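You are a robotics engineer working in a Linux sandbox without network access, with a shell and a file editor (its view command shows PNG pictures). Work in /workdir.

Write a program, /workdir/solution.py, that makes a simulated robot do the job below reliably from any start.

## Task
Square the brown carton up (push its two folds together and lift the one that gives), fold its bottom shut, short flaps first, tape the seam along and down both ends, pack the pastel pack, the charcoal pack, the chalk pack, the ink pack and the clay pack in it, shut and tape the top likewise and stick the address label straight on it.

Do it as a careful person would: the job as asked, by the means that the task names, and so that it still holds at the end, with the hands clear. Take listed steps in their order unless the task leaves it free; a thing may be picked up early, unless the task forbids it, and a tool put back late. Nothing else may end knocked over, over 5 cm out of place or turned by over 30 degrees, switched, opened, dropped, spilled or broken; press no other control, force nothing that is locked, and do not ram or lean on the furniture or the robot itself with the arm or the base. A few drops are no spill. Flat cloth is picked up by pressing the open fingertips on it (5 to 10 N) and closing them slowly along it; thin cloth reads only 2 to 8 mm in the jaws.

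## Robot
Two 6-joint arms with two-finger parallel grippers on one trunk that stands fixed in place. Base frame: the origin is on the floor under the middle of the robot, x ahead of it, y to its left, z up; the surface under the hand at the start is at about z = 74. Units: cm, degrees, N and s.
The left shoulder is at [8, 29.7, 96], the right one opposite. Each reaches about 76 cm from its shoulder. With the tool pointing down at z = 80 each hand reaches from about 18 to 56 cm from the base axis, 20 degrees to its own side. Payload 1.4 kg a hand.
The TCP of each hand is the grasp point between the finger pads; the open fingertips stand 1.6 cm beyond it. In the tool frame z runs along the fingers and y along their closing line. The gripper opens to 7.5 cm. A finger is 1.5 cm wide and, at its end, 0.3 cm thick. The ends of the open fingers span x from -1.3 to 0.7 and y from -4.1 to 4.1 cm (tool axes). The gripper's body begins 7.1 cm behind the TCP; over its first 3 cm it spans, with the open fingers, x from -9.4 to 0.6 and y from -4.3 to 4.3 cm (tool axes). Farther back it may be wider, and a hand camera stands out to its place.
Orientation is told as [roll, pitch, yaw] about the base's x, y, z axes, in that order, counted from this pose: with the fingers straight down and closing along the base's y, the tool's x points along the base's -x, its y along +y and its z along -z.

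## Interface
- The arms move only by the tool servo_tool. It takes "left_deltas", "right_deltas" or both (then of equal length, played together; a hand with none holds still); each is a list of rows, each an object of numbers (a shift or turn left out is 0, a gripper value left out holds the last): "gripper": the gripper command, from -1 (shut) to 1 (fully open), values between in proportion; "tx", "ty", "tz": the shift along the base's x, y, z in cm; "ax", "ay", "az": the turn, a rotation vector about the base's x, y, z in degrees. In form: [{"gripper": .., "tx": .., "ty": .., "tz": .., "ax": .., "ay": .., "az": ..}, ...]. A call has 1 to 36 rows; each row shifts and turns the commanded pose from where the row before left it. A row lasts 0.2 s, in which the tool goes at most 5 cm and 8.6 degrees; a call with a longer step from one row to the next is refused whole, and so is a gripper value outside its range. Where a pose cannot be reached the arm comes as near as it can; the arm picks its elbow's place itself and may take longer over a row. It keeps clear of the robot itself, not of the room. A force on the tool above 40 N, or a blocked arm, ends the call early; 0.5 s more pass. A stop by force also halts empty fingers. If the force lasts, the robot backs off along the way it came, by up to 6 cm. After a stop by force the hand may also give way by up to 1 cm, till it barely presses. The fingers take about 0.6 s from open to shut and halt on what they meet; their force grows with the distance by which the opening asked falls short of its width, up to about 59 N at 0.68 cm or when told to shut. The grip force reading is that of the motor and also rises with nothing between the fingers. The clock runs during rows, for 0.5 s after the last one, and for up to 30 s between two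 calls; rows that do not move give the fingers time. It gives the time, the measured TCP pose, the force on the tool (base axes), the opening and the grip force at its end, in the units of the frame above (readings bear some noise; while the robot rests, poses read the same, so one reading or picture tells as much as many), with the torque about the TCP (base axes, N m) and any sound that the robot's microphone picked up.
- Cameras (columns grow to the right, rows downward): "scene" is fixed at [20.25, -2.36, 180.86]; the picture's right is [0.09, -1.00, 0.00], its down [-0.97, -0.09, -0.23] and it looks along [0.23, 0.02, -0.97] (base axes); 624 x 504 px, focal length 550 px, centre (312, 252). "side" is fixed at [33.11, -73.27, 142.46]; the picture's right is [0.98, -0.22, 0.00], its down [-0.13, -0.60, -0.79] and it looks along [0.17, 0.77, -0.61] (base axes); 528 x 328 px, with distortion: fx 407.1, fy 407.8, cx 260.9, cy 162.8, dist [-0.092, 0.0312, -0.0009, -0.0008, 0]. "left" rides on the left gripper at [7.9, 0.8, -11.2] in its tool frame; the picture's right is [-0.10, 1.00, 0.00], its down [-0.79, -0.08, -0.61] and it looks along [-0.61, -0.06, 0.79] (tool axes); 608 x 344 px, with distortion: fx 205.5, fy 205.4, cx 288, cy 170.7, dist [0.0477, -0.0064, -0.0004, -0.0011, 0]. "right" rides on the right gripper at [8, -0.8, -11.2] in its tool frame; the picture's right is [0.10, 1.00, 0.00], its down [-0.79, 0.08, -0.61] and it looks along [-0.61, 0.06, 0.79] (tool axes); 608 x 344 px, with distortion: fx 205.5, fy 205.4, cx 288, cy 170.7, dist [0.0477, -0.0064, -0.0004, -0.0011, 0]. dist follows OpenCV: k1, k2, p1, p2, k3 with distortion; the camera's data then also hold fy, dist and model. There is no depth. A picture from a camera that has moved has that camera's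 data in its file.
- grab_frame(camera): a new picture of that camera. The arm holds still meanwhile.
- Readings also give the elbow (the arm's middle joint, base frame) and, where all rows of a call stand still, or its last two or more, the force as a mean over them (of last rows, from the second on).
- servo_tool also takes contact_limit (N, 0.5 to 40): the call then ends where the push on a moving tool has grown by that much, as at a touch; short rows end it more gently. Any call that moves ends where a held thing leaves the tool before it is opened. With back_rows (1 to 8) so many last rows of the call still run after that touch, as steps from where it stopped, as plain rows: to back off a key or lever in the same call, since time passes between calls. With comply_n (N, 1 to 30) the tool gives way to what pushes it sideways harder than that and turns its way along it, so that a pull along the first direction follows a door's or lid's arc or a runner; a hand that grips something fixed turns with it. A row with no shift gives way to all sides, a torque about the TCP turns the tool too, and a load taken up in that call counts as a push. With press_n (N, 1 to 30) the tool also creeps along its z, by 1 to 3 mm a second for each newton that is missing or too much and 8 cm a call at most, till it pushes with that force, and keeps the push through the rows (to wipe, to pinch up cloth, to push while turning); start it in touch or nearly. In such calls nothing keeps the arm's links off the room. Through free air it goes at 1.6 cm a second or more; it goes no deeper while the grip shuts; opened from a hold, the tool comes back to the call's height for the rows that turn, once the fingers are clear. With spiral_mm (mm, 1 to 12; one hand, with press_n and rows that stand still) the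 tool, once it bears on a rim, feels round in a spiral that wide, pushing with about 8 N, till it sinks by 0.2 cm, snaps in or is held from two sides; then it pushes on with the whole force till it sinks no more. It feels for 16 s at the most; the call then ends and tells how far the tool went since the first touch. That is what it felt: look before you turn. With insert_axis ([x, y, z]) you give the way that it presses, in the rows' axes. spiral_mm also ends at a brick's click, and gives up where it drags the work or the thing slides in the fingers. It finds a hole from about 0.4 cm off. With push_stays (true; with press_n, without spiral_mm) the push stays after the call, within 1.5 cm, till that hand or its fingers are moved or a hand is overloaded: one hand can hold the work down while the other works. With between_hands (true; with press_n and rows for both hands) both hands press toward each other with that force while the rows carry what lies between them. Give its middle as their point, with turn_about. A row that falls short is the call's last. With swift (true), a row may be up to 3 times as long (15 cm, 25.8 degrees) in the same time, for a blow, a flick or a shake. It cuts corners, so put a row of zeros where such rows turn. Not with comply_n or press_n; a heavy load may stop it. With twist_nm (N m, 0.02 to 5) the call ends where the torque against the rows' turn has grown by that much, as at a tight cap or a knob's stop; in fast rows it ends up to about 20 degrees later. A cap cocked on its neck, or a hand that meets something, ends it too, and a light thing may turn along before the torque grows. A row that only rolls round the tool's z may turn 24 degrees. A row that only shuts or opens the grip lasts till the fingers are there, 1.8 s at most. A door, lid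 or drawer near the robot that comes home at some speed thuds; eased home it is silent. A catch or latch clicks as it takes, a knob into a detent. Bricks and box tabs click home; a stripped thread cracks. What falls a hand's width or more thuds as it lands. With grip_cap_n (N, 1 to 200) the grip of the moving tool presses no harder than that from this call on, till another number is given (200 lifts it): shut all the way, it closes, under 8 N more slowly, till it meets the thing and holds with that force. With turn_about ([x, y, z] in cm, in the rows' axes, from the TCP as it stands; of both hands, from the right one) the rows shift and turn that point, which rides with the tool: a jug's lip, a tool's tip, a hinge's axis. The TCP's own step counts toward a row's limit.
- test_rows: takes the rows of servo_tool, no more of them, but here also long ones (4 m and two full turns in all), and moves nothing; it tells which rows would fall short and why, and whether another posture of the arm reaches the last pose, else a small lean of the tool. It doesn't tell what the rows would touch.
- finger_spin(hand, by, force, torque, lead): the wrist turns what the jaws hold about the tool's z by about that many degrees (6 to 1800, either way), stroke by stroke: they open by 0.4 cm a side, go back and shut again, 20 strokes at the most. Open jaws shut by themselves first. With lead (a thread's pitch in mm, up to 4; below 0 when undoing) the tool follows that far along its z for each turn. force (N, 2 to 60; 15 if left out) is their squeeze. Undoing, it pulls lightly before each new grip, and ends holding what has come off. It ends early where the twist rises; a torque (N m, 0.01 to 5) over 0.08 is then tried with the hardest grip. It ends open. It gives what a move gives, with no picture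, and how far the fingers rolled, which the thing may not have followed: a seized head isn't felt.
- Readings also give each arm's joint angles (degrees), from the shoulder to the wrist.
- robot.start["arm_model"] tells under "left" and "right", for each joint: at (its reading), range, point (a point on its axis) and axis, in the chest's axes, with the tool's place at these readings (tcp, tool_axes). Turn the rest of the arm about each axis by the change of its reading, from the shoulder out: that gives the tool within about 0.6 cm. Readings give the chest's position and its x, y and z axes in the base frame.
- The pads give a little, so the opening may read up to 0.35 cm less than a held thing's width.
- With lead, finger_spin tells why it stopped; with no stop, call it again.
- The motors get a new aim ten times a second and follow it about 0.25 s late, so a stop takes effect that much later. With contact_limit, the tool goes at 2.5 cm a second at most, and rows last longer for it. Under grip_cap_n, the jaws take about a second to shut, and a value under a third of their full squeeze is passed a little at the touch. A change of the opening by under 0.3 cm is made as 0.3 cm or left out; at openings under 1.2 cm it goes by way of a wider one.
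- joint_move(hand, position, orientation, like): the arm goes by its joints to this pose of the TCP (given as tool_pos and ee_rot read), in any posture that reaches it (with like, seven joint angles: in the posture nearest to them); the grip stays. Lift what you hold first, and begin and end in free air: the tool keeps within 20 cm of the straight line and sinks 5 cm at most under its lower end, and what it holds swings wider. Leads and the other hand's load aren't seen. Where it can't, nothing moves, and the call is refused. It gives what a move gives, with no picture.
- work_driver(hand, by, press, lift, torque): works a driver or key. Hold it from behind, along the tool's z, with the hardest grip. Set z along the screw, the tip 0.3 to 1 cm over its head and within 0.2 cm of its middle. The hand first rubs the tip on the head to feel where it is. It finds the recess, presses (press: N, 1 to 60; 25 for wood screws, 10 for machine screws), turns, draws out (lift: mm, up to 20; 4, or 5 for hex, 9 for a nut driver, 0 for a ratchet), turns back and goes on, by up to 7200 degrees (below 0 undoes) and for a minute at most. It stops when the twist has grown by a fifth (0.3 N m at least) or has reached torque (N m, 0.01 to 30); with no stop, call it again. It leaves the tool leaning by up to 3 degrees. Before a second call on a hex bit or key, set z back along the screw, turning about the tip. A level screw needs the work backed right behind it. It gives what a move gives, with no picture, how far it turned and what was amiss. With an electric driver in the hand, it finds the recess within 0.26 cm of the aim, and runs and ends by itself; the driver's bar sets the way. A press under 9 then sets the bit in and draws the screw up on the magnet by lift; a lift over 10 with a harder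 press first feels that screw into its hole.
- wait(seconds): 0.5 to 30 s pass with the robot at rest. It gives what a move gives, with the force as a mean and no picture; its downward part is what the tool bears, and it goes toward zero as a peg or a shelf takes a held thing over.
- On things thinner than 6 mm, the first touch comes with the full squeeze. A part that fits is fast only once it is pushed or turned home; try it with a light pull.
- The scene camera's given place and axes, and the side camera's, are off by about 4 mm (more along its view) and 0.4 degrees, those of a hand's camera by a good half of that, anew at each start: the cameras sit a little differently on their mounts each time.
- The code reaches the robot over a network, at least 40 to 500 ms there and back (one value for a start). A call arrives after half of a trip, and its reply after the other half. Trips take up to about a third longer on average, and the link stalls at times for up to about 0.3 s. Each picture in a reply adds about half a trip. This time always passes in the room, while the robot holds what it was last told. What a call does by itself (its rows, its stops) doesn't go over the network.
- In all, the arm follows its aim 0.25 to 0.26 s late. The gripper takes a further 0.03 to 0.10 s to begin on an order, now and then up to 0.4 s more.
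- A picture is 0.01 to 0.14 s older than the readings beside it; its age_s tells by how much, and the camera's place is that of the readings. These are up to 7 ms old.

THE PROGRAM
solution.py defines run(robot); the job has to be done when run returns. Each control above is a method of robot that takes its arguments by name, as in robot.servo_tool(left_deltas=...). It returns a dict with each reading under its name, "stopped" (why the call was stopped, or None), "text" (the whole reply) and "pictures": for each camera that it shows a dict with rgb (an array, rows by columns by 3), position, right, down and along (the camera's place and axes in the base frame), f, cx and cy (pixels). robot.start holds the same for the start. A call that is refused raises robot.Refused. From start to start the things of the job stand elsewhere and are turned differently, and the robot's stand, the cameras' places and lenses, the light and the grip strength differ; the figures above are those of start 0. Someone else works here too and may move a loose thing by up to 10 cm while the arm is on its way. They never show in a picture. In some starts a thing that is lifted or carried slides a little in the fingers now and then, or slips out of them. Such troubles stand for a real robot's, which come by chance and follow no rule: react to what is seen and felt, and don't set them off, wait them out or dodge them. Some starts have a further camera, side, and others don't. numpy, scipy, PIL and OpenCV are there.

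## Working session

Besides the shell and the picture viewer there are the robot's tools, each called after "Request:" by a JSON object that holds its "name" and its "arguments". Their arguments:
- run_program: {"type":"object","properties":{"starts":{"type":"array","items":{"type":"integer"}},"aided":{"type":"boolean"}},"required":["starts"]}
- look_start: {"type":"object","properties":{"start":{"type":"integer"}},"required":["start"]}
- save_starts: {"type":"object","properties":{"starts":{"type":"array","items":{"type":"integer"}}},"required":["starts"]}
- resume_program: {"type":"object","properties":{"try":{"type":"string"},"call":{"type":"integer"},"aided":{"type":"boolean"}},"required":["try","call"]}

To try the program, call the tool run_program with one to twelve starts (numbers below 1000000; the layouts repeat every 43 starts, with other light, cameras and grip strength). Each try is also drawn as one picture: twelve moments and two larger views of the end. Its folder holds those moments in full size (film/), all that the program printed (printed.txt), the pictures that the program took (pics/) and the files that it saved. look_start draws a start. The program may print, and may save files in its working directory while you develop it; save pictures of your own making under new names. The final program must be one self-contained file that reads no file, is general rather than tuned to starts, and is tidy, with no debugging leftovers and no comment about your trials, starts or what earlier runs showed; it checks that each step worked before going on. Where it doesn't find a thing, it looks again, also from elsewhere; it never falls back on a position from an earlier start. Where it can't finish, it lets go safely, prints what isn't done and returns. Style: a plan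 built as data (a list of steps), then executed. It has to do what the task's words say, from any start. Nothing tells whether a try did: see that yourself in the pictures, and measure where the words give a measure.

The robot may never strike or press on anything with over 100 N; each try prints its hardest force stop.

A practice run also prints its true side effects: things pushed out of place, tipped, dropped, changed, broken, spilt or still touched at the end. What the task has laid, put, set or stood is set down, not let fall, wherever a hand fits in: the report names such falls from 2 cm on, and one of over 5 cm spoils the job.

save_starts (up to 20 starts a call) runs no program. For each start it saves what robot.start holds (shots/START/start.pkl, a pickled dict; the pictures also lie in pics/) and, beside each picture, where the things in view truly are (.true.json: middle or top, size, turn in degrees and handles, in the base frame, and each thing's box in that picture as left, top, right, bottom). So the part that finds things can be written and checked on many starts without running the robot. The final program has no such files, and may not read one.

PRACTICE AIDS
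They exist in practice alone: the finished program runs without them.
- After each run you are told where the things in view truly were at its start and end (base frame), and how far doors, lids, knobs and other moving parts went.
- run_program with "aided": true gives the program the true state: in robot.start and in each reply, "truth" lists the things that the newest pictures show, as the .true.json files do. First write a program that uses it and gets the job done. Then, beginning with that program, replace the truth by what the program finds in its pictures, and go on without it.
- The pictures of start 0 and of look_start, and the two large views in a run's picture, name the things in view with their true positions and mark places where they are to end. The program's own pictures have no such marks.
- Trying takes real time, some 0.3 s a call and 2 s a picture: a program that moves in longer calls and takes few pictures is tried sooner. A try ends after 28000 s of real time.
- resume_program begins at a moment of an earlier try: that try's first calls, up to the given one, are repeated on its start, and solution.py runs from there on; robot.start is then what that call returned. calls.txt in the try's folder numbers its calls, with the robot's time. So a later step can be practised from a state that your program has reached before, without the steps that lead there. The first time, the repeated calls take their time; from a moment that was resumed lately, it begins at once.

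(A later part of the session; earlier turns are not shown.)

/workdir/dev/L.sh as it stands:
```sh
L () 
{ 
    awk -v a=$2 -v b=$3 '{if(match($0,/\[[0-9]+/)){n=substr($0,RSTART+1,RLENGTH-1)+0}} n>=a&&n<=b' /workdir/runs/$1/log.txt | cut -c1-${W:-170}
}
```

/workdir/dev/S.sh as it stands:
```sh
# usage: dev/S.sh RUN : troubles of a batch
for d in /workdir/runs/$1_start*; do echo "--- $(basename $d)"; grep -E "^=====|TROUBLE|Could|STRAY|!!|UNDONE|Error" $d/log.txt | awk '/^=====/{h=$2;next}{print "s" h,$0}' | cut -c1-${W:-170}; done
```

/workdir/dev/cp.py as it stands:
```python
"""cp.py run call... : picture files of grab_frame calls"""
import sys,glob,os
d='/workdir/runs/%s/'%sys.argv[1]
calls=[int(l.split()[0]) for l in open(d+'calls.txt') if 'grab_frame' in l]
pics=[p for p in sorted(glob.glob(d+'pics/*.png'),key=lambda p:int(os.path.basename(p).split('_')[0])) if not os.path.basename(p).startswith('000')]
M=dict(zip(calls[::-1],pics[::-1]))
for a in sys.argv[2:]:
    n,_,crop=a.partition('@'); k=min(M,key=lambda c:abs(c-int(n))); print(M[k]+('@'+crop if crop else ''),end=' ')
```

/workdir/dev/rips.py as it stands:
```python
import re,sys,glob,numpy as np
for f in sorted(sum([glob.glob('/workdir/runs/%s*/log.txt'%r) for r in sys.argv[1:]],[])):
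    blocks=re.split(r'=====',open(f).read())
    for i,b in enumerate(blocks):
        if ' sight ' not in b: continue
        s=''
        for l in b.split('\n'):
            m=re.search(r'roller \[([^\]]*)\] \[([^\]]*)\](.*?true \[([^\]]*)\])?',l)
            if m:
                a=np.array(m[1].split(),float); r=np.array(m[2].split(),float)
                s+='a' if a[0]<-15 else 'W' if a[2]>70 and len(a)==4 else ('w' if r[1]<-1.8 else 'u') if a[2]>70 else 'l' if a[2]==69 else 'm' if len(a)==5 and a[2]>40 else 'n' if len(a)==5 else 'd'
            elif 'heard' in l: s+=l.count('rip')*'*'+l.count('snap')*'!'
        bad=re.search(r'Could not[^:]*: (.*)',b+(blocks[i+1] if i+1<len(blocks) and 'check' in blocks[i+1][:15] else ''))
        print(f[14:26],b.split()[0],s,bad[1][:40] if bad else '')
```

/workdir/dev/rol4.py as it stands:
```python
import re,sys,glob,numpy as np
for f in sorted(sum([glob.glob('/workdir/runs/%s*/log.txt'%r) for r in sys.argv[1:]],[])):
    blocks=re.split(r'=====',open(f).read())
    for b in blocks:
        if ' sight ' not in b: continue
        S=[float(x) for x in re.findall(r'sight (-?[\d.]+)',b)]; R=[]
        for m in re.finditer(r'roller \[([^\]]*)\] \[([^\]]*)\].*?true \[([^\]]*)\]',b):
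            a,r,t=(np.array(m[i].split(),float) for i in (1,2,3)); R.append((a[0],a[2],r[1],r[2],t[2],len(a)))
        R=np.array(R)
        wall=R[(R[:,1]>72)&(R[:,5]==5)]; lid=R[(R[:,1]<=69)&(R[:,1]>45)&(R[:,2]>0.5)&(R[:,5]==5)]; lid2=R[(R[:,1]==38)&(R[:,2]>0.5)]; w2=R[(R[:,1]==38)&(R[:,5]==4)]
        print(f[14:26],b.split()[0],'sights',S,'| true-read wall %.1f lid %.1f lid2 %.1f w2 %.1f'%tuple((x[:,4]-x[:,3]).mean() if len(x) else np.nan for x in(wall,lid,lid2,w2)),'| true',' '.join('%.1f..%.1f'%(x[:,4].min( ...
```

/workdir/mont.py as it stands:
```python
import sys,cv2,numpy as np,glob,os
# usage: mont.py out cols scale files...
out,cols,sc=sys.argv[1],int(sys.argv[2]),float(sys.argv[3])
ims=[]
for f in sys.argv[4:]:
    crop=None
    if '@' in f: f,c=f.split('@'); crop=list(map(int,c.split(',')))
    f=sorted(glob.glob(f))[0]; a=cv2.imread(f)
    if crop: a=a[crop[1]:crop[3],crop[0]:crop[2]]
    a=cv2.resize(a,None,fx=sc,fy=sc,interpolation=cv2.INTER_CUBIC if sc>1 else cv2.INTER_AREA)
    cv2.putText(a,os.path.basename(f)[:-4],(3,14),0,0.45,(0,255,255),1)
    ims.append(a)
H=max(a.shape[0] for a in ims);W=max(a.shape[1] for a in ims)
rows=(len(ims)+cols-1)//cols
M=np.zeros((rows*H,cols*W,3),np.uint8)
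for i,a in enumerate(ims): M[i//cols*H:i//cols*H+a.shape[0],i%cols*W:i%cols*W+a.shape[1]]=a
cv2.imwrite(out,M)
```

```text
truly, at the start (base frame, cm): brown carton middle [33.1, 3.2, 74.2], turned -80.0 degrees; pastel pack middle [41.2, 25.9, 75.2], turned -178.0 degrees; brown carton inside top [28.7, 2.5, 81.8], turned -80.0 degrees; charcoal pack middle [30.7, 37.0, 75.1], turned 94.0 degrees; chalk pack middle [55.1, 13.7, 75.4], turned -60.0 degrees; ink pack middle [63.8, 33.4, 76.0], turned -92.0 degrees; clay pack middle [63.3, 2.4, 75.2], turned -76.0 degrees; address label middle [68.5, -21.7, 81.5], turned -100.0 degrees; brown carton back wall middle [35.6, -11.6, 75.1], turned to 178.0 degrees (shut 90.0, open 0.0); brown carton back bottom flap middle [26.8, -13.0, 75.1], turned to 0.0 degrees (shut 90.0, open 0.0); brown carton back top flap middle [44.3, -10.1, 75.1], turned to 0.0 degrees (shut 90.0, open 0.0); brown carton front bottom flap middle [24.3, 1.7, 74.2], turned to 0.0 degrees (shut 90.0, open 0.0); brown carton left wall middle [32.5, 6.7, 74.8], turned to 2.0 degrees (shut 90.0, open 0.0); brown carton left bottom flap middle [24.1, 5.3, 74.8], turned to 0.0 degrees (shut 90.0, open 0.0); brown carton left top flap middle [40.9, 8.1, 74.8], turned to 0.0 degrees (shut 90.0, open 0.0); brown carton front top flap middle [41.8, 4.7, 74.2], turned to 0.0 degrees (shut 90.0, open 0.0)
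truly, at the end (base frame, cm): brown carton middle [33.5, 1.3, 79.2], turned 76.0 degrees; pastel pack middle [43.7, -0.3, 75.9], turned 166.0 degrees; charcoal pack middle [37.8, 1.4, 75.8], turned -14.0 degrees; chalk pack middle [37.7, 0.5, 78.4], turned -104.0 degrees; ink pack middle [45.0, -0.3, 79.1], turned 169.0 degrees; clay pack middle [37.2, 1.0, 81.0], turned -104.0 degrees; address label middle [38.7, -0.2, 84.5], turned -14.0 degrees; brown carton front top flap middle [37.2, 0.4, 84.3], turned to 90.6 degrees (shut 90.0, open 0.0); brown carton right top flap middle [42.9, 6.9, 83.4], turned to 98.0 degrees (shut 90.0, open 0.0); brown carton left top flap middle [39.1, -7.5, 83.2], turned to 101.4 degrees (shut 90.0, open 0.0); brown carton front bottom flap middle [37.2, 0.4, 74.2], turned to 90.0 degrees (shut 90.0, open 0.0); brown carton right wall middle [43.7, 10.6, 79.2], turned to 87.8 degrees (shut 90.0, open 0.0); brown carton back top flap middle [44.8, -0.9, 84.3], turned to 90.4 degrees (shut 90.0, open 0.0); brown carton left wall middle [38.4, -11.1, 79.2], turned to 87.8 degrees (shut 90.0, open 0.0); brown carton right bottom flap middle [42.9, 6.9, 74.5], turned to 89.7 degrees (shut 90.0, open 0.0); brown carton left bottom flap middle [39.1, -7.4, 74.5], turned to 89.7 degrees (shut 90.0, open 0.0)
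truly, parts that move: brown carton back wall turns from 90 (shut) to 0 (open) degrees: 178 at the start, 45 to 178 on the way, 92.2 at the end; brown carton back bottom flap turns from 90 (shut) to 0 (open) degrees: 0 at the start, -0.8 to 90.4 on the way, 90 at the end; brown carton back top flap turns from 90 (shut) to 0 (open) degrees: 0 at the start, -1.5 to 90.6 on the way, 90.4 at the end; brown carton front bottom flap turns from 90 (shut) to 0 (open) degrees: 0 at the start, -14.7 to 90.6 on the way, 90 at the end; brown carton left wall turns from 90 (shut) to 0 (open) degrees: 2 at the start, 2 to 135 on the way, 87.8 at the end; brown carton left bottom flap turns from 90 (shut) to 0 (open) degrees: 0 at the start, 0 to 167.1 on the way, 89.7 at the end; brown carton left top flap turns from 90 (shut) to 0 (open) degrees: 0 at the start, -1.3 to 170.2 on the way, 101.4 at the end; brown carton front top flap turns from 90 (shut) to 0 (open) degrees: 0 at the start, -0.9 to 90.7 on the way, 90.6 at the end

start 45: the program ran to its end; ended at 1317 s after 983 calls; force stops 0; side effects: none; picture: runs/139_start45/film.png
truly, at the start (base frame, cm): brown carton middle [35.4, 7.2, 74.2], turned -86.0 degrees; pastel pack middle [27.0, 27.7, 75.2], turned -130.0 degrees; brown carton inside top [30.9, 7.0, 81.8], turned -86.0 degrees; charcoal pack middle [26.5, 37.1, 75.1], turned -88.0 degrees; chalk pack middle [54.3, 11.6, 75.4], turned -12.0 degrees; ink pack middle [40.9, 32.5, 76.0], turned 134.0 degrees; clay pack middle [53.9, 24.5, 75.2], turned 114.0 degrees; address label middle [60.7, -26.3, 81.5], turned -79.0 degrees; brown carton back bottom flap middle [27.4, -8.3, 75.1], turned to 0.0 degrees (shut 90.0, open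 0.0); brown carton back wall middle [36.3, -7.7, 75.1], turned to 178.0 degrees (shut 90.0, open 0.0); brown carton front bottom flap middle [26.5, 6.7, 74.2], turned to 0.0 degrees (shut 90.0, open 0.0); brown carton left bottom flap middle [26.7, 10.2, 74.8], turned to 0.0 degrees (shut 90.0, open 0.0); brown carton left wall middle [35.1, 10.7, 74.8], turned to 2.0 degrees (shut 90.0, open 0.0); brown carton back top flap middle [45.2, -7.2, 75.1], turned to 0.0 degrees (shut 90.0, open 0.0); brown carton front top flap middle [44.2, 7.8, 74.2], turned to 0.0 degrees (shut 90.0, open 0.0); brown carton left top flap middle [43.6, 11.3, 74.8], turned to 0.0 degrees (shut 90.0, open 0.0)
truly, at the end (base frame, cm): brown carton middle [32.9, 1.0, 79.2], turned 81.0 degrees; pastel pack middle [43.1, -0.4, 75.9], turned 171.0 degrees; brown carton inside top [40.5, -0.2, 74.8], turned 81.0 degrees; charcoal pack middle [36.8, 1.0, 75.8], turned 173.0 degrees; chalk pack middle [37.2, 0.4, 78.4], turned -99.0 degrees; ink pack middle [44.3, -0.9, 79.1], turned -9.0 degrees; clay pack middle [36.6, 0.6, 81.0], turned 81.0 degrees; address label middle [37.6, -0.1, 84.5], turned -10.0 degrees; brown carton front top flap middle [36.7, 0.4, 84.3], turned to 90.5 degrees (shut 90.0, open 0.0); brown carton right top flap middle [41.6, 7.0, 83.7], turned to 93.9 degrees (shut 90.0, open 0.0); brown carton right wall middle [42.3, 10.7, 79.2], turned to 91.1 degrees (shut 90.0, open 0.0); brown carton front bottom flap middle [36.7, 0.4, 74.2], turned to 90.0 degrees (shut 90.0, open 0.0); brown carton left top flap middle [39.4, -7.7, 83.3], turned to 98.9 degrees (shut 90.0, open 0.0); brown carton back top flap middle [44.3, -1.1, 84.3], turned to 90.6 degrees (shut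 90.0, open 0.0); red tape gun middle [35.7, -32.1, 76.9], turned 2.0 degrees; brown carton right bottom flap middle [41.6, 7.0, 74.5], turned to 89.7 degrees (shut 90.0, open 0.0)
truly, parts that move: brown carton back bottom flap turns from 90 (shut) to 0 (open) degrees: 0 at the start, -1.8 to 90.5 on the way, 90 at the end; brown carton back wall turns from 90 (shut) to 0 (open) degrees: 178 at the start, 45 to 178 on the way, 88.9 at the end; brown carton front bottom flap turns from 90 (shut) to 0 (open) degrees: 0 at the start, -14 to 90.6 on the way, 90 at the end; brown carton left bottom flap turns from 90 (shut) to 0 (open) degrees: 0 at the start, 0 to 160.9 on the way, 89.7 at the end; brown carton left wall turns from 90 (shut) to 0 (open) degrees: 2 at the start, 2 to 135 on the way, 91.1 at the end; brown carton back top flap turns from 90 (shut) to 0 (open) degrees: 0 at the start, -1.9 to 90.7 on the way, 90.6 at the end; brown carton front top flap turns from 90 (shut) to 0 (open) degrees: 0 at the start, -1.5 to 90.7 on the way, 90.5 at the end; brown carton left top flap turns from 90 (shut) to 0 (open) degrees: 0 at the start, -1.4 to 168.1 on the way, 98.9 at the end

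start 46: the program ran to its end; ended at 1409 s after 1030 calls; force stops 0; side effects: none; picture: runs/139_start46/film.png
truly, at the start (base frame, cm): brown carton middle [30.1, 4.7, 74.2], turned -68.0 degrees; pastel pack middle [26.0, 25.1, 75.2], turned -119.0 degrees; brown carton inside top [26.0, 3.1, 81.8], turned -68.0 degrees; charcoal pack middle [29.6, 36.9, 75.1], turned -156.0 degrees; chalk pack middle [45.2, 37.4, 75.4], turned -96.0 degrees; ink pack middle [60.6, 21.0, 76.0], turned 173.0 degrees; clay pack middle [48.9, 24.6, 75.2], turned -21.0 degrees; address label middle [60.8, -21.1, 81.5], turned -123.0 degrees; brown carton front bottom flap middle [21.9, 1.4, 74.2], turned to 0.0 degrees (shut 90.0, open 0.0); brown carton left bottom flap middle [20.9, 4.8, 74.8], turned to 0.0 degrees (shut 90.0, open 0.0); brown carton left wall middle [28.8, 8.0, 74.8], turned to 2.0 degrees (shut 90.0, open 0.0); brown carton back bottom flap middle [27.5, -12.5, 75.1], turned to 0.0 degrees (shut 90.0, open 0.0); brown carton back wall middle [35.7, -9.2, 75.1], turned to 178.0 degrees (shut 90.0, open 0.0); brown carton front top flap middle [38.4, 8.1, 74.2], turned to 0.0 degrees (shut 90.0, open 0.0); brown carton left top flap middle [36.7, 11.2, 74.8], turned to 0.0 degrees (shut 90.0, open 0.0); brown carton right bottom flap middle [29.2, -15.6, 74.4], turned to -0.0 degrees (shut 90.0, open 0.0)
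truly, at the end (base frame, cm): brown carton middle [33.4, 1.5, 79.2], turned 82.0 degrees; address label middle [39.3, 0.2, 84.5], turned -10.0 degrees; brown carton front top flap middle [37.1, 0.9, 84.3], turned to 90.6 degrees (shut 90.0, open 0.0); brown carton right top flap middle [42.0, 7.6, 83.6], turned to 94.5 degrees (shut 90.0, open 0.0); brown carton right wall middle [42.5, 11.4, 79.2], turned to 90.5 degrees (shut 90.0, open 0.0); brown carton front bottom flap middle [37.1, 0.9, 74.2], turned to 90.0 degrees (shut 90.0, open 0.0); brown carton left top flap middle [40.0, -7.0, 83.6], turned to 94.8 degrees (shut 90.0, open 0.0); red tape gun middle [35.3, -29.7, 76.9], turned 3.0 degrees; brown carton back top flap middle [44.8, -0.3, 84.3], turned to 90.5 degrees (shut 90.0, open 0.0); yellow t-shirt middle [43.1, -52.9, 77.2], its own corners (two of the hem, then the upper outer ends) [[43.9, -64.4, 74.2], [46.4, -50.5, 74.1], [38.4, -51.8, 74.1], [45.9, -56.8, 76.3]], the middle of its top edge [42.0, -60.9, 77.8], 20% lying open; brown carton right bottom flap middle [42.0, 7.6, 74.5], turned to 89.7 degrees (shut 90.0, open 0.0); brown carton left wall middle [39.4, -10.8, 79.2], turned to 90.5 degrees (shut 90.0, open 0.0); brown carton back bottom flap middle [44.8, -0.3, 74.2], turned to 90.0 degrees (shut 90.0, open 0.0); brown carton back wall middle [48.6, -0.9, 79.2], turned to 89.5 degrees (shut 90.0, open 0.0)
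truly, parts that move: brown carton front bottom flap turns from 90 (shut) to 0 (open) degrees: 0 at the start, -15 to 90.7 on the way, 90 at the end; brown carton left bottom flap turns from 90 (shut) to 0 (open) degrees: 0 at the start, 0 to 155.3 on the way, 89.7 at the end; brown carton left wall turns from 90 (shut) to 0 (open) degrees: 2 at the start, 2 to 135 on the way, 90.5 at the end; brown carton back bottom flap turns from 90 (shut) to 0 (open) degrees: 0 at the start, -0.4 to 90.6 on the way, 90 at the end; brown carton back wall turns from 90 (shut) to 0 (open) degrees: 178 at the start, 45 to 178 on the way, 89.5 at the end; brown carton front top flap turns from 90 (shut) to 0 (open) degrees: 0 at the start, -0.1 to 90.7 on the way, 90.6 at the end; brown carton left top flap turns from 90 (shut) to 0 (open) degrees: 0 at the start, -2 to 161.2 on the way, 94.8 at the end; brown carton right bottom flap turns from 90 (shut) to 0 (open) degrees: -0 at the start, -0.9 to 163.2 on the way, 89.7 at the end

start 50: the program ran to its end; ended at 1626 s after 1071 calls; force stops 0; side effects: none; picture: runs/139_start50/film.png
truly, at the start (base frame, cm): brown carton middle [39.1, 5.5, 74.2], turned -94.0 degrees; pastel pack middle [32.9, 24.0, 75.2], turned 72.0 degrees; brown carton inside top [34.6, 5.8, 81.8], turned -94.0 degrees; charcoal pack middle [49.1, 24.5, 75.1], turned -175.0 degrees; chalk pack middle [62.3, 28.7, 75.4], turned -6.0 degrees; ink pack middle [41.4, 35.9, 76.0], turned -29.0 degrees; clay pack middle [61.5, 14.8, 75.2], turned -25.0 degrees; address label middle [63.0, -21.6, 81.5], turned -92.0 degrees; brown carton back bottom flap middle [29.1, -8.8, 75.1], turned to 0.0 degrees (shut 90.0, open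 0.0); brown carton right bottom flap middle [29.2, -12.3, 74.4], turned to -0.0 degrees (shut 90.0, open 0.0); brown carton left bottom flap middle [30.9, 9.6, 74.8], turned to 0.0 degrees (shut 90.0, open 0.0); brown carton back wall middle [38.0, -9.5, 75.1], turned to 178.0 degrees (shut 90.0, open 0.0); brown carton front bottom flap middle [30.2, 6.1, 74.2], turned to 0.0 degrees (shut 90.0, open 0.0); brown carton left wall middle [39.4, 9.0, 74.8], turned to 2.0 degrees (shut 90.0, open 0.0); brown carton right wall middle [37.7, -13.0, 74.4], turned to 2.0 degrees (shut 90.0, open 0.0); brown carton left top flap middle [47.8, 8.3, 74.8], turned to 0.0 degrees (shut 90.0, open 0.0)
truly, at the end (base frame, cm): brown carton middle [33.4, 0.6, 79.2], turned 81.0 degrees; pastel pack middle [44.5, -0.6, 75.9], turned -6.0 degrees; brown carton inside top [41.0, -0.6, 74.8], turned 81.0 degrees; charcoal pack middle [37.1, -0.6, 75.8], turned 177.0 degrees; chalk pack middle [37.5, -1.2, 78.4], turned 81.0 degrees; ink pack middle [45.0, -0.6, 79.1], turned 172.0 degrees; clay pack middle [39.0, -0.4, 81.0], turned -95.0 degrees; address label middle [39.3, -0.1, 84.5], turned -10.0 degrees; brown carton front top flap middle [37.2, 0.0, 84.3], turned to 90.7 degrees (shut 90.0, open 0.0); brown carton right top flap middle [42.3, 6.8, 83.6], turned to 94.4 degrees (shut 90.0, open 0.0); brown carton right wall middle [42.8, 10.6, 79.2], turned to 88.8 degrees (shut 90.0, open 0.0); brown carton left top flap middle [39.8, -7.8, 83.3], turned to 100.0 degrees (shut 90.0, open 0.0); brown carton front bottom flap middle [37.2, 0.0, 74.2], turned to 90.0 degrees (shut 90.0, open 0.0); brown carton back top flap middle [44.9, -1.0, 84.3], turned to 90.5 degrees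 (shut 90.0, open 0.0); brown carton right bottom flap middle [42.3, 6.8, 74.5], turned to 89.7 degrees (shut 90.0, open 0.0); brown carton left wall middle [39.3, -11.5, 79.2], turned to 88.8 degrees (shut 90.0, open 0.0)
truly, parts that move: brown carton back bottom flap turns from 90 (shut) to 0 (open) degrees: 0 at the start, -1.8 to 90.8 on the way, 90 at the end; brown carton right bottom flap turns from 90 (shut) to 0 (open) degrees: -0 at the start, -1.8 to 166.9 on the way, 89.7 at the end; brown carton left bottom flap turns from 90 (shut) to 0 (open) degrees: 0 at the start, 0 to 165.8 on the way, 89.7 at the end; brown carton back wall turns from 90 (shut) to 0 (open) degrees: 178 at the start, 45 to 178 on the way, 91.2 at the end; brown carton front bottom flap turns from 90 (shut) to 0 (open) degrees: 0 at the start, -14.5 to 90.7 on the way, 90 at the end; brown carton left wall turns from 90 (shut) to 0 (open) degrees: 2 at the start, 2 to 135 on the way, 88.8 at the end; brown carton right wall turns from 90 (shut) to 0 (open) degrees: 2 at the start, 2 to 104.4 on the way, 88.8 at the end; brown carton left top flap turns from 90 (shut) to 0 (open) degrees: 0 at the start, -1.3 to 169 on the way, 100 at the end

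start 59: the program ran to its end; ended at 1625 s after 1029 calls; force stops 1, the hardest at 46 N; side effects: none; picture: runs/139_start59/film.png
truly, at the start (base frame, cm): brown carton middle [50.5, 5.5, 74.2], turned -90.0 degrees; pastel pack middle [38.3, 22.4, 75.2], turned 107.0 degrees; brown carton inside top [46.0, 5.5, 81.8], turned -90.0 degrees; charcoal pack middle [44.0, 35.0, 75.1], turned -93.0 degrees; chalk pack middle [48.6, 22.9, 75.4], turned -11.0 degrees; ink pack middle [53.8, 36.6, 76.0], turned -18.0 degrees; clay pack middle [74.2, 21.0, 75.2], turned -14.0 degrees; address label middle [74.5, -21.0, 81.5], turned -90.0 degrees; brown carton back bottom flap middle [41.6, -9.5, 75.1], turned to 0.0 degrees (shut 90.0, open 0.0); brown carton front bottom flap middle [41.6, 5.5, 74.2], turned to 0.0 degrees (shut 90.0, open 0.0); brown carton right bottom flap middle [42.0, -13.0, 74.4], turned to -0.0 degrees (shut 90.0, open 0.0); brown carton left bottom flap middle [42.0, 9.0, 74.8], turned to 0.0 degrees (shut 90.0, open 0.0); brown carton back wall middle [50.5, -9.5, 75.1], turned to 178.0 degrees (shut 90.0, open 0.0); brown carton right wall middle [50.5, -13.0, 74.4], turned to 2.0 degrees (shut 90.0, open 0.0); brown carton left wall middle [50.5, 9.0, 74.8], turned to 2.0 degrees (shut 90.0, open 0.0); brown carton back top flap middle [59.4, -9.5, 75.1], turned to 0.0 degrees (shut 90.0, open 0.0)
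truly, at the end (base frame, cm): brown carton middle [34.9, 1.0, 79.2], turned 79.0 degrees; address label middle [39.8, 0.3, 84.5], turned -11.0 degrees; brown carton front top flap middle [38.7, 0.3, 84.3], turned to 90.5 degrees (shut 90.0, open 0.0); brown carton right top flap middle [44.0, 7.0, 83.3], turned to 98.5 degrees (shut 90.0, open 0.0); brown carton left top flap middle [41.1, -7.5, 83.5], turned to 95.7 degrees (shut 90.0, open 0.0); brown carton front bottom flap middle [38.7, 0.3, 74.2], turned to 90.0 degrees (shut 90.0, open 0.0); brown carton right wall middle [44.6, 10.7, 79.2], turned to 88.4 degrees (shut 90.0, open 0.0); brown carton back top flap middle [46.4, -0.8, 84.3], turned to 90.5 degrees (shut 90.0, open 0.0); brown carton right bottom flap middle [44.0, 7.0, 74.5], turned to 89.7 degrees (shut 90.0, open 0.0); brown carton left wall middle [40.5, -11.2, 79.2], turned to 88.4 degrees (shut 90.0, open 0.0); brown carton back bottom flap middle [46.4, -0.8, 74.2], turned to 90.0 degrees (shut 90.0, open 0.0)
truly, parts that move: brown carton back bottom flap turns from 90 (shut) to 0 (open) degrees: 0 at the start, -0.9 to 90.8 on the way, 90 at the end; brown carton front bottom flap turns from 90 (shut) to 0 (open) degrees: 0 at the start, -13.7 to 90.8 on the way, 90 at the end; brown carton right bottom flap turns from 90 (shut) to 0 (open) degrees: -0 at the start, -0.9 to 168.4 on the way, 89.7 at the end; brown carton left bottom flap turns from 90 (shut) to 0 (open) degrees: 0 at the start, 0 to 168.6 on the way, 89.7 at the end; brown carton back wall turns from 90 (shut) to 0 (open) degrees: 178 at the start, 45 to 178 on the way, 91.6 at the end; brown carton right wall turns from 90 (shut) to 0 (open) degrees: 2 at the start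, 2 to 102.7 on the way, 88.4 at the end; brown carton left wall turns from 90 (shut) to 0 (open) degrees: 2 at the start, 2 to 135 on the way, 88.4 at the end; brown carton back top flap turns from 90 (shut) to 0 (open) degrees: 0 at the start, -1.4 to 90.7 on the way, 90.5 at the end

start 73: the program ran to its end; ended at 1178 s after 872 calls; force stops 0; side effects: none; picture: runs/139_start73/film.png
truly, at the start (base frame, cm): pastel pack middle [59.8, 5.3, 75.2], turned 150.0 degrees; brown carton inside top [36.0, 5.5, 81.8], turned -90.0 degrees; charcoal pack middle [28.2, 28.2, 75.1], turned 174.0 degrees; chalk pack middle [43.8, 20.9, 75.4], turned 81.0 degrees; ink pack middle [38.2, 38.3, 76.0], turned -44.0 degrees; clay pack middle [58.9, 18.1, 75.2], turned -85.0 degrees; address label middle [64.5, -21.0, 81.5], turned -90.0 degrees; brown carton back bottom flap middle [31.6, -9.5, 75.1], turned to 0.0 degrees (shut 90.0, open 0.0); brown carton front bottom flap middle [31.6, 5.5, 74.2], turned to 0.0 degrees (shut 90.0, open 0.0); brown carton left bottom flap middle [32.0, 9.0, 74.8], turned to 0.0 degrees (shut 90.0, open 0.0); brown carton back wall middle [40.5, -9.5, 75.1], turned to 178.0 degrees (shut 90.0, open 0.0); brown carton left wall middle [40.5, 9.0, 74.8], turned to 2.0 degrees (shut 90.0, open 0.0); brown carton back top flap middle [49.4, -9.5, 75.1], turned to 0.0 degrees (shut 90.0, open 0.0); brown carton front top flap middle [49.4, 5.5, 74.2], turned to 0.0 degrees (shut 90.0, open 0.0); brown carton left top flap middle [49.0, 9.0, 74.8], turned to 0.0 degrees (shut 90.0, open 0.0); red tape gun middle [42.4, -29.6, 76.9], turned 2.0 degrees
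truly, at the end (base frame, cm): brown carton middle [38.7, -8.1, 79.2], turned 156.0 degrees; pastel pack middle [43.0, 2.0, 75.9], turned -111.0 degrees; chalk pack middle [40.6, -4.0, 78.4], turned 156.0 degrees; ink pack middle [42.3, 3.1, 79.1], turned -110.0 degrees; clay pack middle [40.2, -4.4, 81.0], turned -23.0 degrees; address label middle [64.5, -21.0, 81.5], turned -90.0 degrees; brown carton right wall middle [31.5, 3.6, 79.2], turned to 88.8 degrees (shut 90.0, open 0.0); brown carton right top flap middle [35.0, 2.1, 83.8], turned to 92.2 degrees (shut 90.0, open 0.0); brown carton front top flap middle [40.0, -5.3, 86.6], turned to 53.4 degrees (shut 90.0, open 0.0); brown carton back top flap middle [43.5, 3.3, 86.6], turned to 53.3 degrees (shut 90.0, open 0.0); brown carton left top flap middle [48.4, -4.1, 83.7], turned to 93.4 degrees (shut 90.0, open 0.0); red tape gun middle [53.5, -17.5, 80.5], turned 178.0 degrees; brown carton back wall middle [44.8, 6.1, 79.2], turned to 91.2 degrees (shut 90.0, open 0.0); brown carton left wall middle [52.0, -5.6, 79.2], turned to 88.8 degrees (shut 90.0, open 0.0); brown carton left bottom flap middle [48.4, -4.1, 74.5], turned to 89.7 degrees (shut 90.0, open 0.0)
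truly, parts that move: brown carton back bottom flap turns from 90 (shut) to 0 (open) degrees: 0 at the start, -0.3 to 90.5 on the way, 90 at the end; brown carton front bottom flap turns from 90 (shut) to 0 (open) degrees: 0 at the start, -14.1 to 90.5 on the way, 90 at the end; brown carton left bottom flap turns from 90 (shut) to 0 (open) degrees: 0 at the start, 0 to 153.5 on the way, 89.7 at the end; brown carton back wall turns from 90 (shut) to 0 (open) degrees: 178 at the start, 45 to 178 on the way, 91.2 at the end; brown carton left wall turns from 90 (shut) to 0 (open) degrees: 2 at the start, 2 to 135 on the way, 88.8 at the end; brown carton back top flap turns from 90 (shut) to 0 (open) degrees: 0 at the start, -1.5 to 90.4 on the way, 53.3 at the end; brown carton front top flap turns from 90 (shut) to 0 (open) degrees: 0 at the start, -1 to 90.5 on the way, 53.4 at the end; brown carton left top flap turns from 90 (shut) to 0 (open) degrees: 0 at the start, -1.3 to 159.5 on the way, 93.4 at the end
```

```bash
cd /workdir; bash dev/S.sh 139; python3 dev/rips.py 139; python3 dev/rol4.py 139 | cut -c1-150
```

```text
--- 139_start108
s29 UNDONE []
--- 139_start109
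s29 UNDONE []
--- 139_start110
s29 UNDONE []
--- 139_start113
s29 UNDONE []
--- 139_start45
s15    !! [421] stopped in row 1 (left hand): the held thing left the tool; the commanded pose is now the measured one
s15 TROUBLE [421] Failed pack:262 > stow:227 > travel:360
s15 Could not pack the pastel pack: the move was stopped: stopped in row 1 (left hand): the held thing left the tool; the commanded pose is now the measured one
s29 UNDONE []
--- 139_start46
s25 [905 t1210] STRAYED at end left [ 3.1 -0.8  3.1] [-4.3 -6.7  2.1] 
s25 TROUBLE [905] Failed check_tape:308 > steer:284 > take:239 > travel:360
s25 Could not check the top's tape: the move was stopped: the left hand is held up
s29 UNDONE []
--- 139_start50
s17    !! [559] stopped in row 3 (left hand): the arm was blocked; the commanded pose is now the measured one
s17 TROUBLE [559] Failed pack:262 > stow:235 > lower_pack:207 > settle:295 > shift:284 > line:281 > follow:278 > play:238
s17 Could not pack the chalk pack: the move was stopped: stopped in row 3 (left hand): the arm was blocked; the commanded pose is now the measured one
s17    !! [562] ['left hand out of reach, approached as far as the arm can: row 16 (row 16: joint 4 at its end (1 is at the shoulder); short by 1.7 cm and 5.0 degrees)']
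s29 UNDONE []
--- 139_start59
s26    !! [946] stopped in row 1 (right hand): the force on the tool passed its limit at 46 N (the readings are from after the
s29 UNDONE []
--- 139_start73
s24    !! [811] stopped in row 25 (right hand): the held thing left the tool; the commanded pose is now the measured one
s24 TROUBLE [811] Failed tape:276 > tape_up_first_end:198 > travel:360
s24 Could not tape the top: the move was stopped: stopped in row 25 (right hand): the held thing left the tool; the commanded pose is now the measured one
s24 TROUBLE [829] Failed tape:268 > fetch_gun:87 > find:120
s24 Could not tape the top: the gun is nowhere to be seen
s24 TROUBLE [844] Failed tape:268 > fetch_gun:87 > find:120
s24 Could not tape the top: the gun is nowhere to be seen
s29 TROUBLE [858] Failed return_gun:103 > fetch_gun:87 > find:120
s29 Could not put the gun back: the gun is nowhere to be seen
s29 TROUBLE [872] Failed return_gun:103 > fetch_gun:87 > find:120
--- 139_start77
s19    !! [573] stopped in row 2 (left hand): the force on the tool passed its limit at 40 N (the readings are from after the 
s19 TROUBLE [573] Failed pack:262 > seize:149 > settle:295 > shift:284 > line:281 > follow:278 > play:238
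s19 Could not pack the clay pack: the move was stopped: stopped in row 2 (left hand): the force on the tool passed its limit at 40 N (the readings are from after the stop
s24    !! [875] ["right hand out of reach, approached as far as the arm can: row 1 (row 1: the arm can't take that pose from this posture; short by 0.0 cm and 3.0 degrees
s29 UNDONE []
--- 139_start81
s29 UNDONE []
--- 139_start82
s29 UNDONE []
139_start108 12 aaaaWwww*w*w*uu*ulll*l**m*m*mnnn*nn*nnnndd*ddd*d!ddd 
139_start108 24 aaaa*Ww*w*!w*ww*uu*ll*l*l*m*m*mn*nnnn*nnnndd*d*d*d*!d!ddd 
139_start109 12 aaaaWww*w*wu*uuu*ll*l*l*m*m*m*nnnn*nn*nnnd*dddd*d!ddd 
139_start109 24 aaaaWw*w*!w*wu*uu*u*ll*l*l*m*m*m*nnnn*nn*nnnndd*d*d*d*!d!ddd 
139_start110 12 aaaaWwww*w*wu*u*u*ll*l*l*m*m*mn*nnn*nnnnnndd*d*d*d*d!ddd 
139_start110 24 aaaa*Ww*ww*!w*u*uu*ll*l*l*m*m*m*nnnnn*nn*nnnd*dd*d*d*!d!ddd 
139_start113 12 aaaaWww*w*wu*u*u*ll*l*l*m*m*mnn*nnn*nnnd*dddd*d!ddd 
139_start113 24 aaaa*W*ww*!w*w*wu*ull*l*l*m*m*mnn*nnn*nnnnddd*d*d*d*!d*!ddd 
139_start45/ 12 aaaaWww*w*w*uuu*ll*l*l*m*m*mnnn*nn*nnnd*d*dd*d*d!ddd 
139_start45/ 24 aaaaW*w*!w*ww*u*ull*l*l*m*m*mn*nnn*nnnd*dd*d*d*!d!ddd 
139_start46/ 12 aaaaWwww*w*u*uu*u*ll*l*l*m*m*m*nnnn*nn*nnnndddd*ddd*d!ddd 
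139_start46/ 24 aaaa*Www*w*!w*w*uu*u*ll*l*l*m*m*mn*nnn*nnn*nnndd*d*d*d*!d*!ddd the move was stopped: the left hand is h
139_start50/ 12 aaaaWww*ww*u*u*lll*l**m*m*mnnn*nn*nnnd*d*dd*d*d!ddd 
139_start50/ 24 aaaa*W*ww*!ww*uu*lll*l**m*m*mnnn*nn*nnnndd*d*d*d*!d!ddd 
139_start59/ 12 aaaaWwww*w*wuu*ull*l*l*m*m*mnn*nnn*nnnnddd*d*d*d*d!ddd 
139_start59/ 24 aaaa*Ww*w*!w*wu*uu*l*l*l*l*m*m*mnnn*nn*nnnndd*d*d*d*!d!ddd 
139_start73/ 12 aaaaWww*ww*u*uu*lll*l**m*m*mnn*nnn*nnnd*ddd*dd!ddd 
139_start77/ 12 aaaaWww*w*w*uu*ul*ll*l**m*m*mnnn*nnn*nnndd*d*dd*d!ddd 
139_start77/ 24 aaaa*Ww*w*!w*wu*uu*ll*l*l**m*m*mnnn*nnn*nnnd*dd*d*d*!d!ddd 
139_start81/ 12 aaaaWww*w*wu*u*ull*l*l*m*m*mnnnnn*nnndd*d*d*dd*d!ddd 
139_start81/ 24 aaaaW*w*w*!w*ww*uu*l*l*l*l*m*m*mnnn*nn*nnnd*dd*dd**!d!ddd 
139_start82/ 12 aaaaWwww*ww*u*ull*l*l*m*m*mnn*nnn*nnnd*dddd*d!ddd 
139_start82/ 24 aaaa*Ww*w*!wwu*uu*ll*l*l**m*m*mnnnn*nn*nnnnddd*d*d*d*!d!ddd 
139_start108 12 sights [-1.3, -1.2, -1.5, -1.7] | true-read wall -2.1 lid -1.7 lid2 -1.5 w2 -0.9 | true -1.2..-0.2 -0.7..-0.1 -0.6..-0.1 -1.3..0.1
139_start108 24 sights [-0.7, -0.8, -0.9, -0.8] | true-read wall -0.4 lid -0.5 lid2 -0.9 w2 -0.4 | true -0.7..0.1 -0.5..-0.2 -0.9..-0.5 -1.3..0.1
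139_start109 12 sights [-1.8, -1.8, -1.9, -1.8] | true-read wall -2.1 lid -1.8 lid2 -1.5 w2 -0.8 | true -0.3..0.0 -0.3..0.4 -0.3..0.1 -1.0..0.6
139_start109 24 sights [-1.8, -1.6, -1.6, -1.6] | true-read wall -1.8 lid -1.7 lid2 -1.5 w2 -1.0 | true -1.1..-0.3 -1.1..-0.1 -0.8..0.1 0.1..0.3
139_start110 12 sights [-0.7, -1.0, -1.0, -0.6] | true-read wall -0.8 lid -0.5 lid2 -0.5 w2 0.1 | true -0.2..0.6 -0.3..0.7 -0.4..0.1 -1.1..0.6
139_start110 24 sights [-0.5, -0.1, 0.1, -0.3] | true-read wall 0.1 lid 0.4 lid2 0.4 w2 1.0 | true -0.3..0.5 -0.2..0.7 -0.3..0.3 0.5..1.1
139_start113 12 sights [-0.9, -0.7, -1.1, -1.2] | true-read wall -2.0 lid -1.3 lid2 -1.0 w2 -0.4 | true -1.2..-0.5 -0.6..-0.1 -0.6..0.1 -1.5..0.7
139_start113 24 sights [-1.1, -0.7, -0.7, -0.9] | true-read wall -0.8 lid -0.6 lid2 -0.9 w2 -0.7 | true -0.3..0.1 -0.6..0.1 -0.9..-0.5 -0.6..-0.2
139_start45/ 12 sights [-0.8, -0.8, -1.3, -1.2] | true-read wall -1.3 lid -1.2 lid2 -1.2 w2 -0.4 | true -0.4..0.3 -0.9..-0.2 -0.7..-0.3 -0.6..0.1
139_start45/ 24 sights [-0.2, 0.1, -0.2, -0.2] | true-read wall -0.5 lid nan lid2 nan w2 0.8 | true -1.0..1.2 -0.2..0.4
139_start46/ 12 sights [1.3, 0.1, -0.3, -0.2] | true-read wall -0.3 lid 0.0 lid2 0.0 w2 0.6 | true -1.4..-0.8 -0.8..-0.3 -0.7..-0.2 -1.1..0.0
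139_start46/ 24 sights [-0.3, -0.1, -0.8, -0.2] | true-read wall -0.7 lid -0.1 lid2 -0.0 w2 0.6 | true -1.6..-0.5 -0.3..0.3 -0.3..0.0 -0.0..0.6
139_start50/ 12 sights [-1.3, -2.0, -1.8, -1.8] | true-read wall -1.8 lid -1.5 lid2 -1.2 w2 -0.9 | true -0.3..-0.1 -0.8..0.3 -0.1..0.4 -1.3..0.8
139_start50/ 24 sights [-2.1, -1.4, -1.0, -1.2] | true-read wall -1.2 lid -1.1 lid2 -1.0 w2 -0.7 | true -0.2..1.6 -0.5..0.5 -0.5..0.2 0.1..0.5
139_start59/ 12 sights [-0.7, -1.0, -0.7, -0.7] | true-read wall -1.2 lid -0.6 lid2 -0.4 w2 0.2 | true -0.9..-0.0 0.2..0.7 -0.4..0.5 -0.8..0.4
139_start59/ 24 sights [-1.2, -1.1, -1.1, -1.1] | true-read wall -1.0 lid -0.8 lid2 -1.1 w2 -0.6 | true -0.8..0.1 -0.3..0.2 -0.7..-0.4 -1.2..0.2
139_start73/ 12 sights [-0.8, 0.2, 0.1, -0.0] | true-read wall -1.1 lid -0.8 lid2 -0.5 w2 0.0 | true -0.3..1.1 -0.4..0.3 -0.9..-0.7 -0.7..-0.1
139_start77/ 12 sights [-1.6, -0.6, -0.9, -1.3] | true-read wall -1.0 lid -0.6 lid2 -0.7 w2 -0.0 | true 0.6..1.2 -0.0..1.2 -0.1..0.4 0.4..0.7
139_start77/ 24 sights [-1.8, -1.1, -1.2, -1.6] | true-read wall -1.6 lid -1.2 lid2 -0.9 w2 -0.4 | true -1.0..0.3 -0.4..0.2 -0.2..0.7 0.2..1.2
139_start81/ 12 sights [-0.8, -1.8, -1.8, -1.8] | true-read wall -1.9 lid -1.7 lid2 -1.8 w2 -1.4 | true -1.0..-0.3 -0.9..-0.3 -0.8..-0.3 -0.9..-0.1
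139_start81/ 24 sights [-1.6, -2.1, -1.5, -1.3] | true-read wall -2.0 lid -1.7 lid2 -1.7 w2 -1.4 | true -1.4..-0.5 -0.8..-0.3 -1.0..-0.5 -1.2..0.1
139_start82/ 12 sights [-0.2, -0.9, -1.0, -0.9] | true-read wall -0.9 lid -0.6 lid2 -0.8 w2 -0.6 | true -0.9..-0.4 -0.5..-0.1 -0.8..-0.2 -1.3..0.3
139_start82/ 24 sights [-1.4, -1.2, -1.5, -1.6] | true-read wall -0.7 lid -0.8 lid2 -1.3 w2 -1.0 | true -0.4..0.5 -0.4..0.2 -0.5..-0.2 -0.2..0.1
```

```bash
cd /workdir; . dev/L.sh; L 139_start73 780 829 | cut -c1-200; python3 mont.py v/m.png 2 1 $(python3 dev/cp.py 139_start73 810 817) $(python3 dev/cp.py 138_start71 287 298) $(python3 dev/cp.py 137_start7 283 294)
```

```text
[782 t1069] seek gun [ 26.2 -52.4  54.5] err [-0.9  0.6  0.5]
[784 t1073] seek gun [ 26.3 -52.5  54.5] err [-0.8  0.5  0.5]
[789 t1079] gun taken 2.2 | c [41.3 -1.  79.2] yaw 156 shear 89 bt53 fb90 ft53 rt92
[791 t1081] lifted | handle [ 0.4 -0.7 -0.1] centre-handle [9.3 1.8 0.2]
[792 t1081] seek carton [ 40.6  -0.5 155.8  91.7] err [-0.8  0.4 -0.2] shear 88 bt53 fb90 ft53 rt92
[794 t1085] seek carton [ 40.4  -0.5 155.7  91.6] err [-0.9  0.5 -0.3] shear 88 bt53 ft53 lt93 rt92
[798 t1089] seam [ 0.9  0.2 -0.1] | c [41.3 -1.  79.2] yaw 156 shear 89 bb90 bt59 ft61 lt93 rt92
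[800 t1090] seam [ 0.9  0.3 -0.4] | c [41.3 -1.  79.2] yaw 156 shear 89 bb90 bt74 fb90 ft77 rt92
[802 t1091] seam [ 0.9  0.3 -0.5] | c [41.3 -1.  79.2] yaw 156 shear 89 bb90 bt87 fb90 ft90 rt92
[804 t1093] seam [ 1.1  0.3 -0.3] | c [41.3 -1.  79.2] yaw 156 shear 89 bb90 bt88 fb90 ft90 rt92
[806 t1094] seam [ 1.  -0.2 -0.1] | c [41.3 -1.  79.2] yaw 156 shear 89 bb90 bt90 fb90 ft90 rt92
[808 t1095] seam [ 0.7 -0.5 -0.1] | c [41.6 -1.  79.2] yaw 156 shear 89 bb90 bt90 fb90 ft90 rt92
[809 t1095] lid 0.0 823 
[810 t1095] seek carton [ 40.8  -0.5 155.5  90. ] err [-0.7  0.6 -0.5] shear 88 bb90 bt90 fb90 ft90 rt92
   !! [811] stopped in row 25 (right hand): the held thing left the tool; the commanded pose is now the measured one
[811]  l t1102.9 p[32.2  2.6 86.5] e[ 3.2 -4.6  6.9] r[-12. -10.  -0.] m48 F[-2.4  2.8  6.2] w5.06
[811]  r t1102.9 p[ 52.1 -21.  105.5] e[22.3 26.7 21.1] r[-96. -79. 116.] m38 F[ 0.8 -1.2  0. ] w0.0
TROUBLE [811] Failed tape:276 > tape_up_first_end:198 > travel:360
Could not tape the top: the move was stopped: stopped in row 25 (right hand): the held thing left the tool; the commanded pose is now the measured one
[815 t1109] rejoin left [-0.3  0.5 -1.7] [ 1.7  1.5 -0.4] 
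[817 t1112] rejoin right [-0.6 -0.6 -2.2] [ 2.3  5.5 -2.6] 
===== 24 tape the top
[820 t1117] seek carton [ 41.   -0.6 156.4  92.7] err [-0.8  0.4  0.4] shear 88 bb90 bt53 fb90 ft53 lt93 rt92
[821 t1117] seek gun None 
[822 t1117] seek gun None 
[823 t1117] seek gun None 
[825 t1122] seek gun None 
[827 t1124] seek gun None 
[829 t1127] seek gun None 
TROUBLE [829] Failed tape:268 > fetch_gun:87 > find:120
Could not tape the top: the gun is nowhere to be seenTraceback (most recent call last):
  File "/workdir/dev/cp.py", line 8, in <module>
    n,_,crop=a.partition('@'); k=min(M,key=lambda c:abs(c-int(n))); print(M[k]+('@'+crop if crop else ''),end=' ')
                                 ~~~^^^^^^^^^^^^^^^^^^^^^^^^^^^^^^
ValueError: min() iterable argument is empty
```

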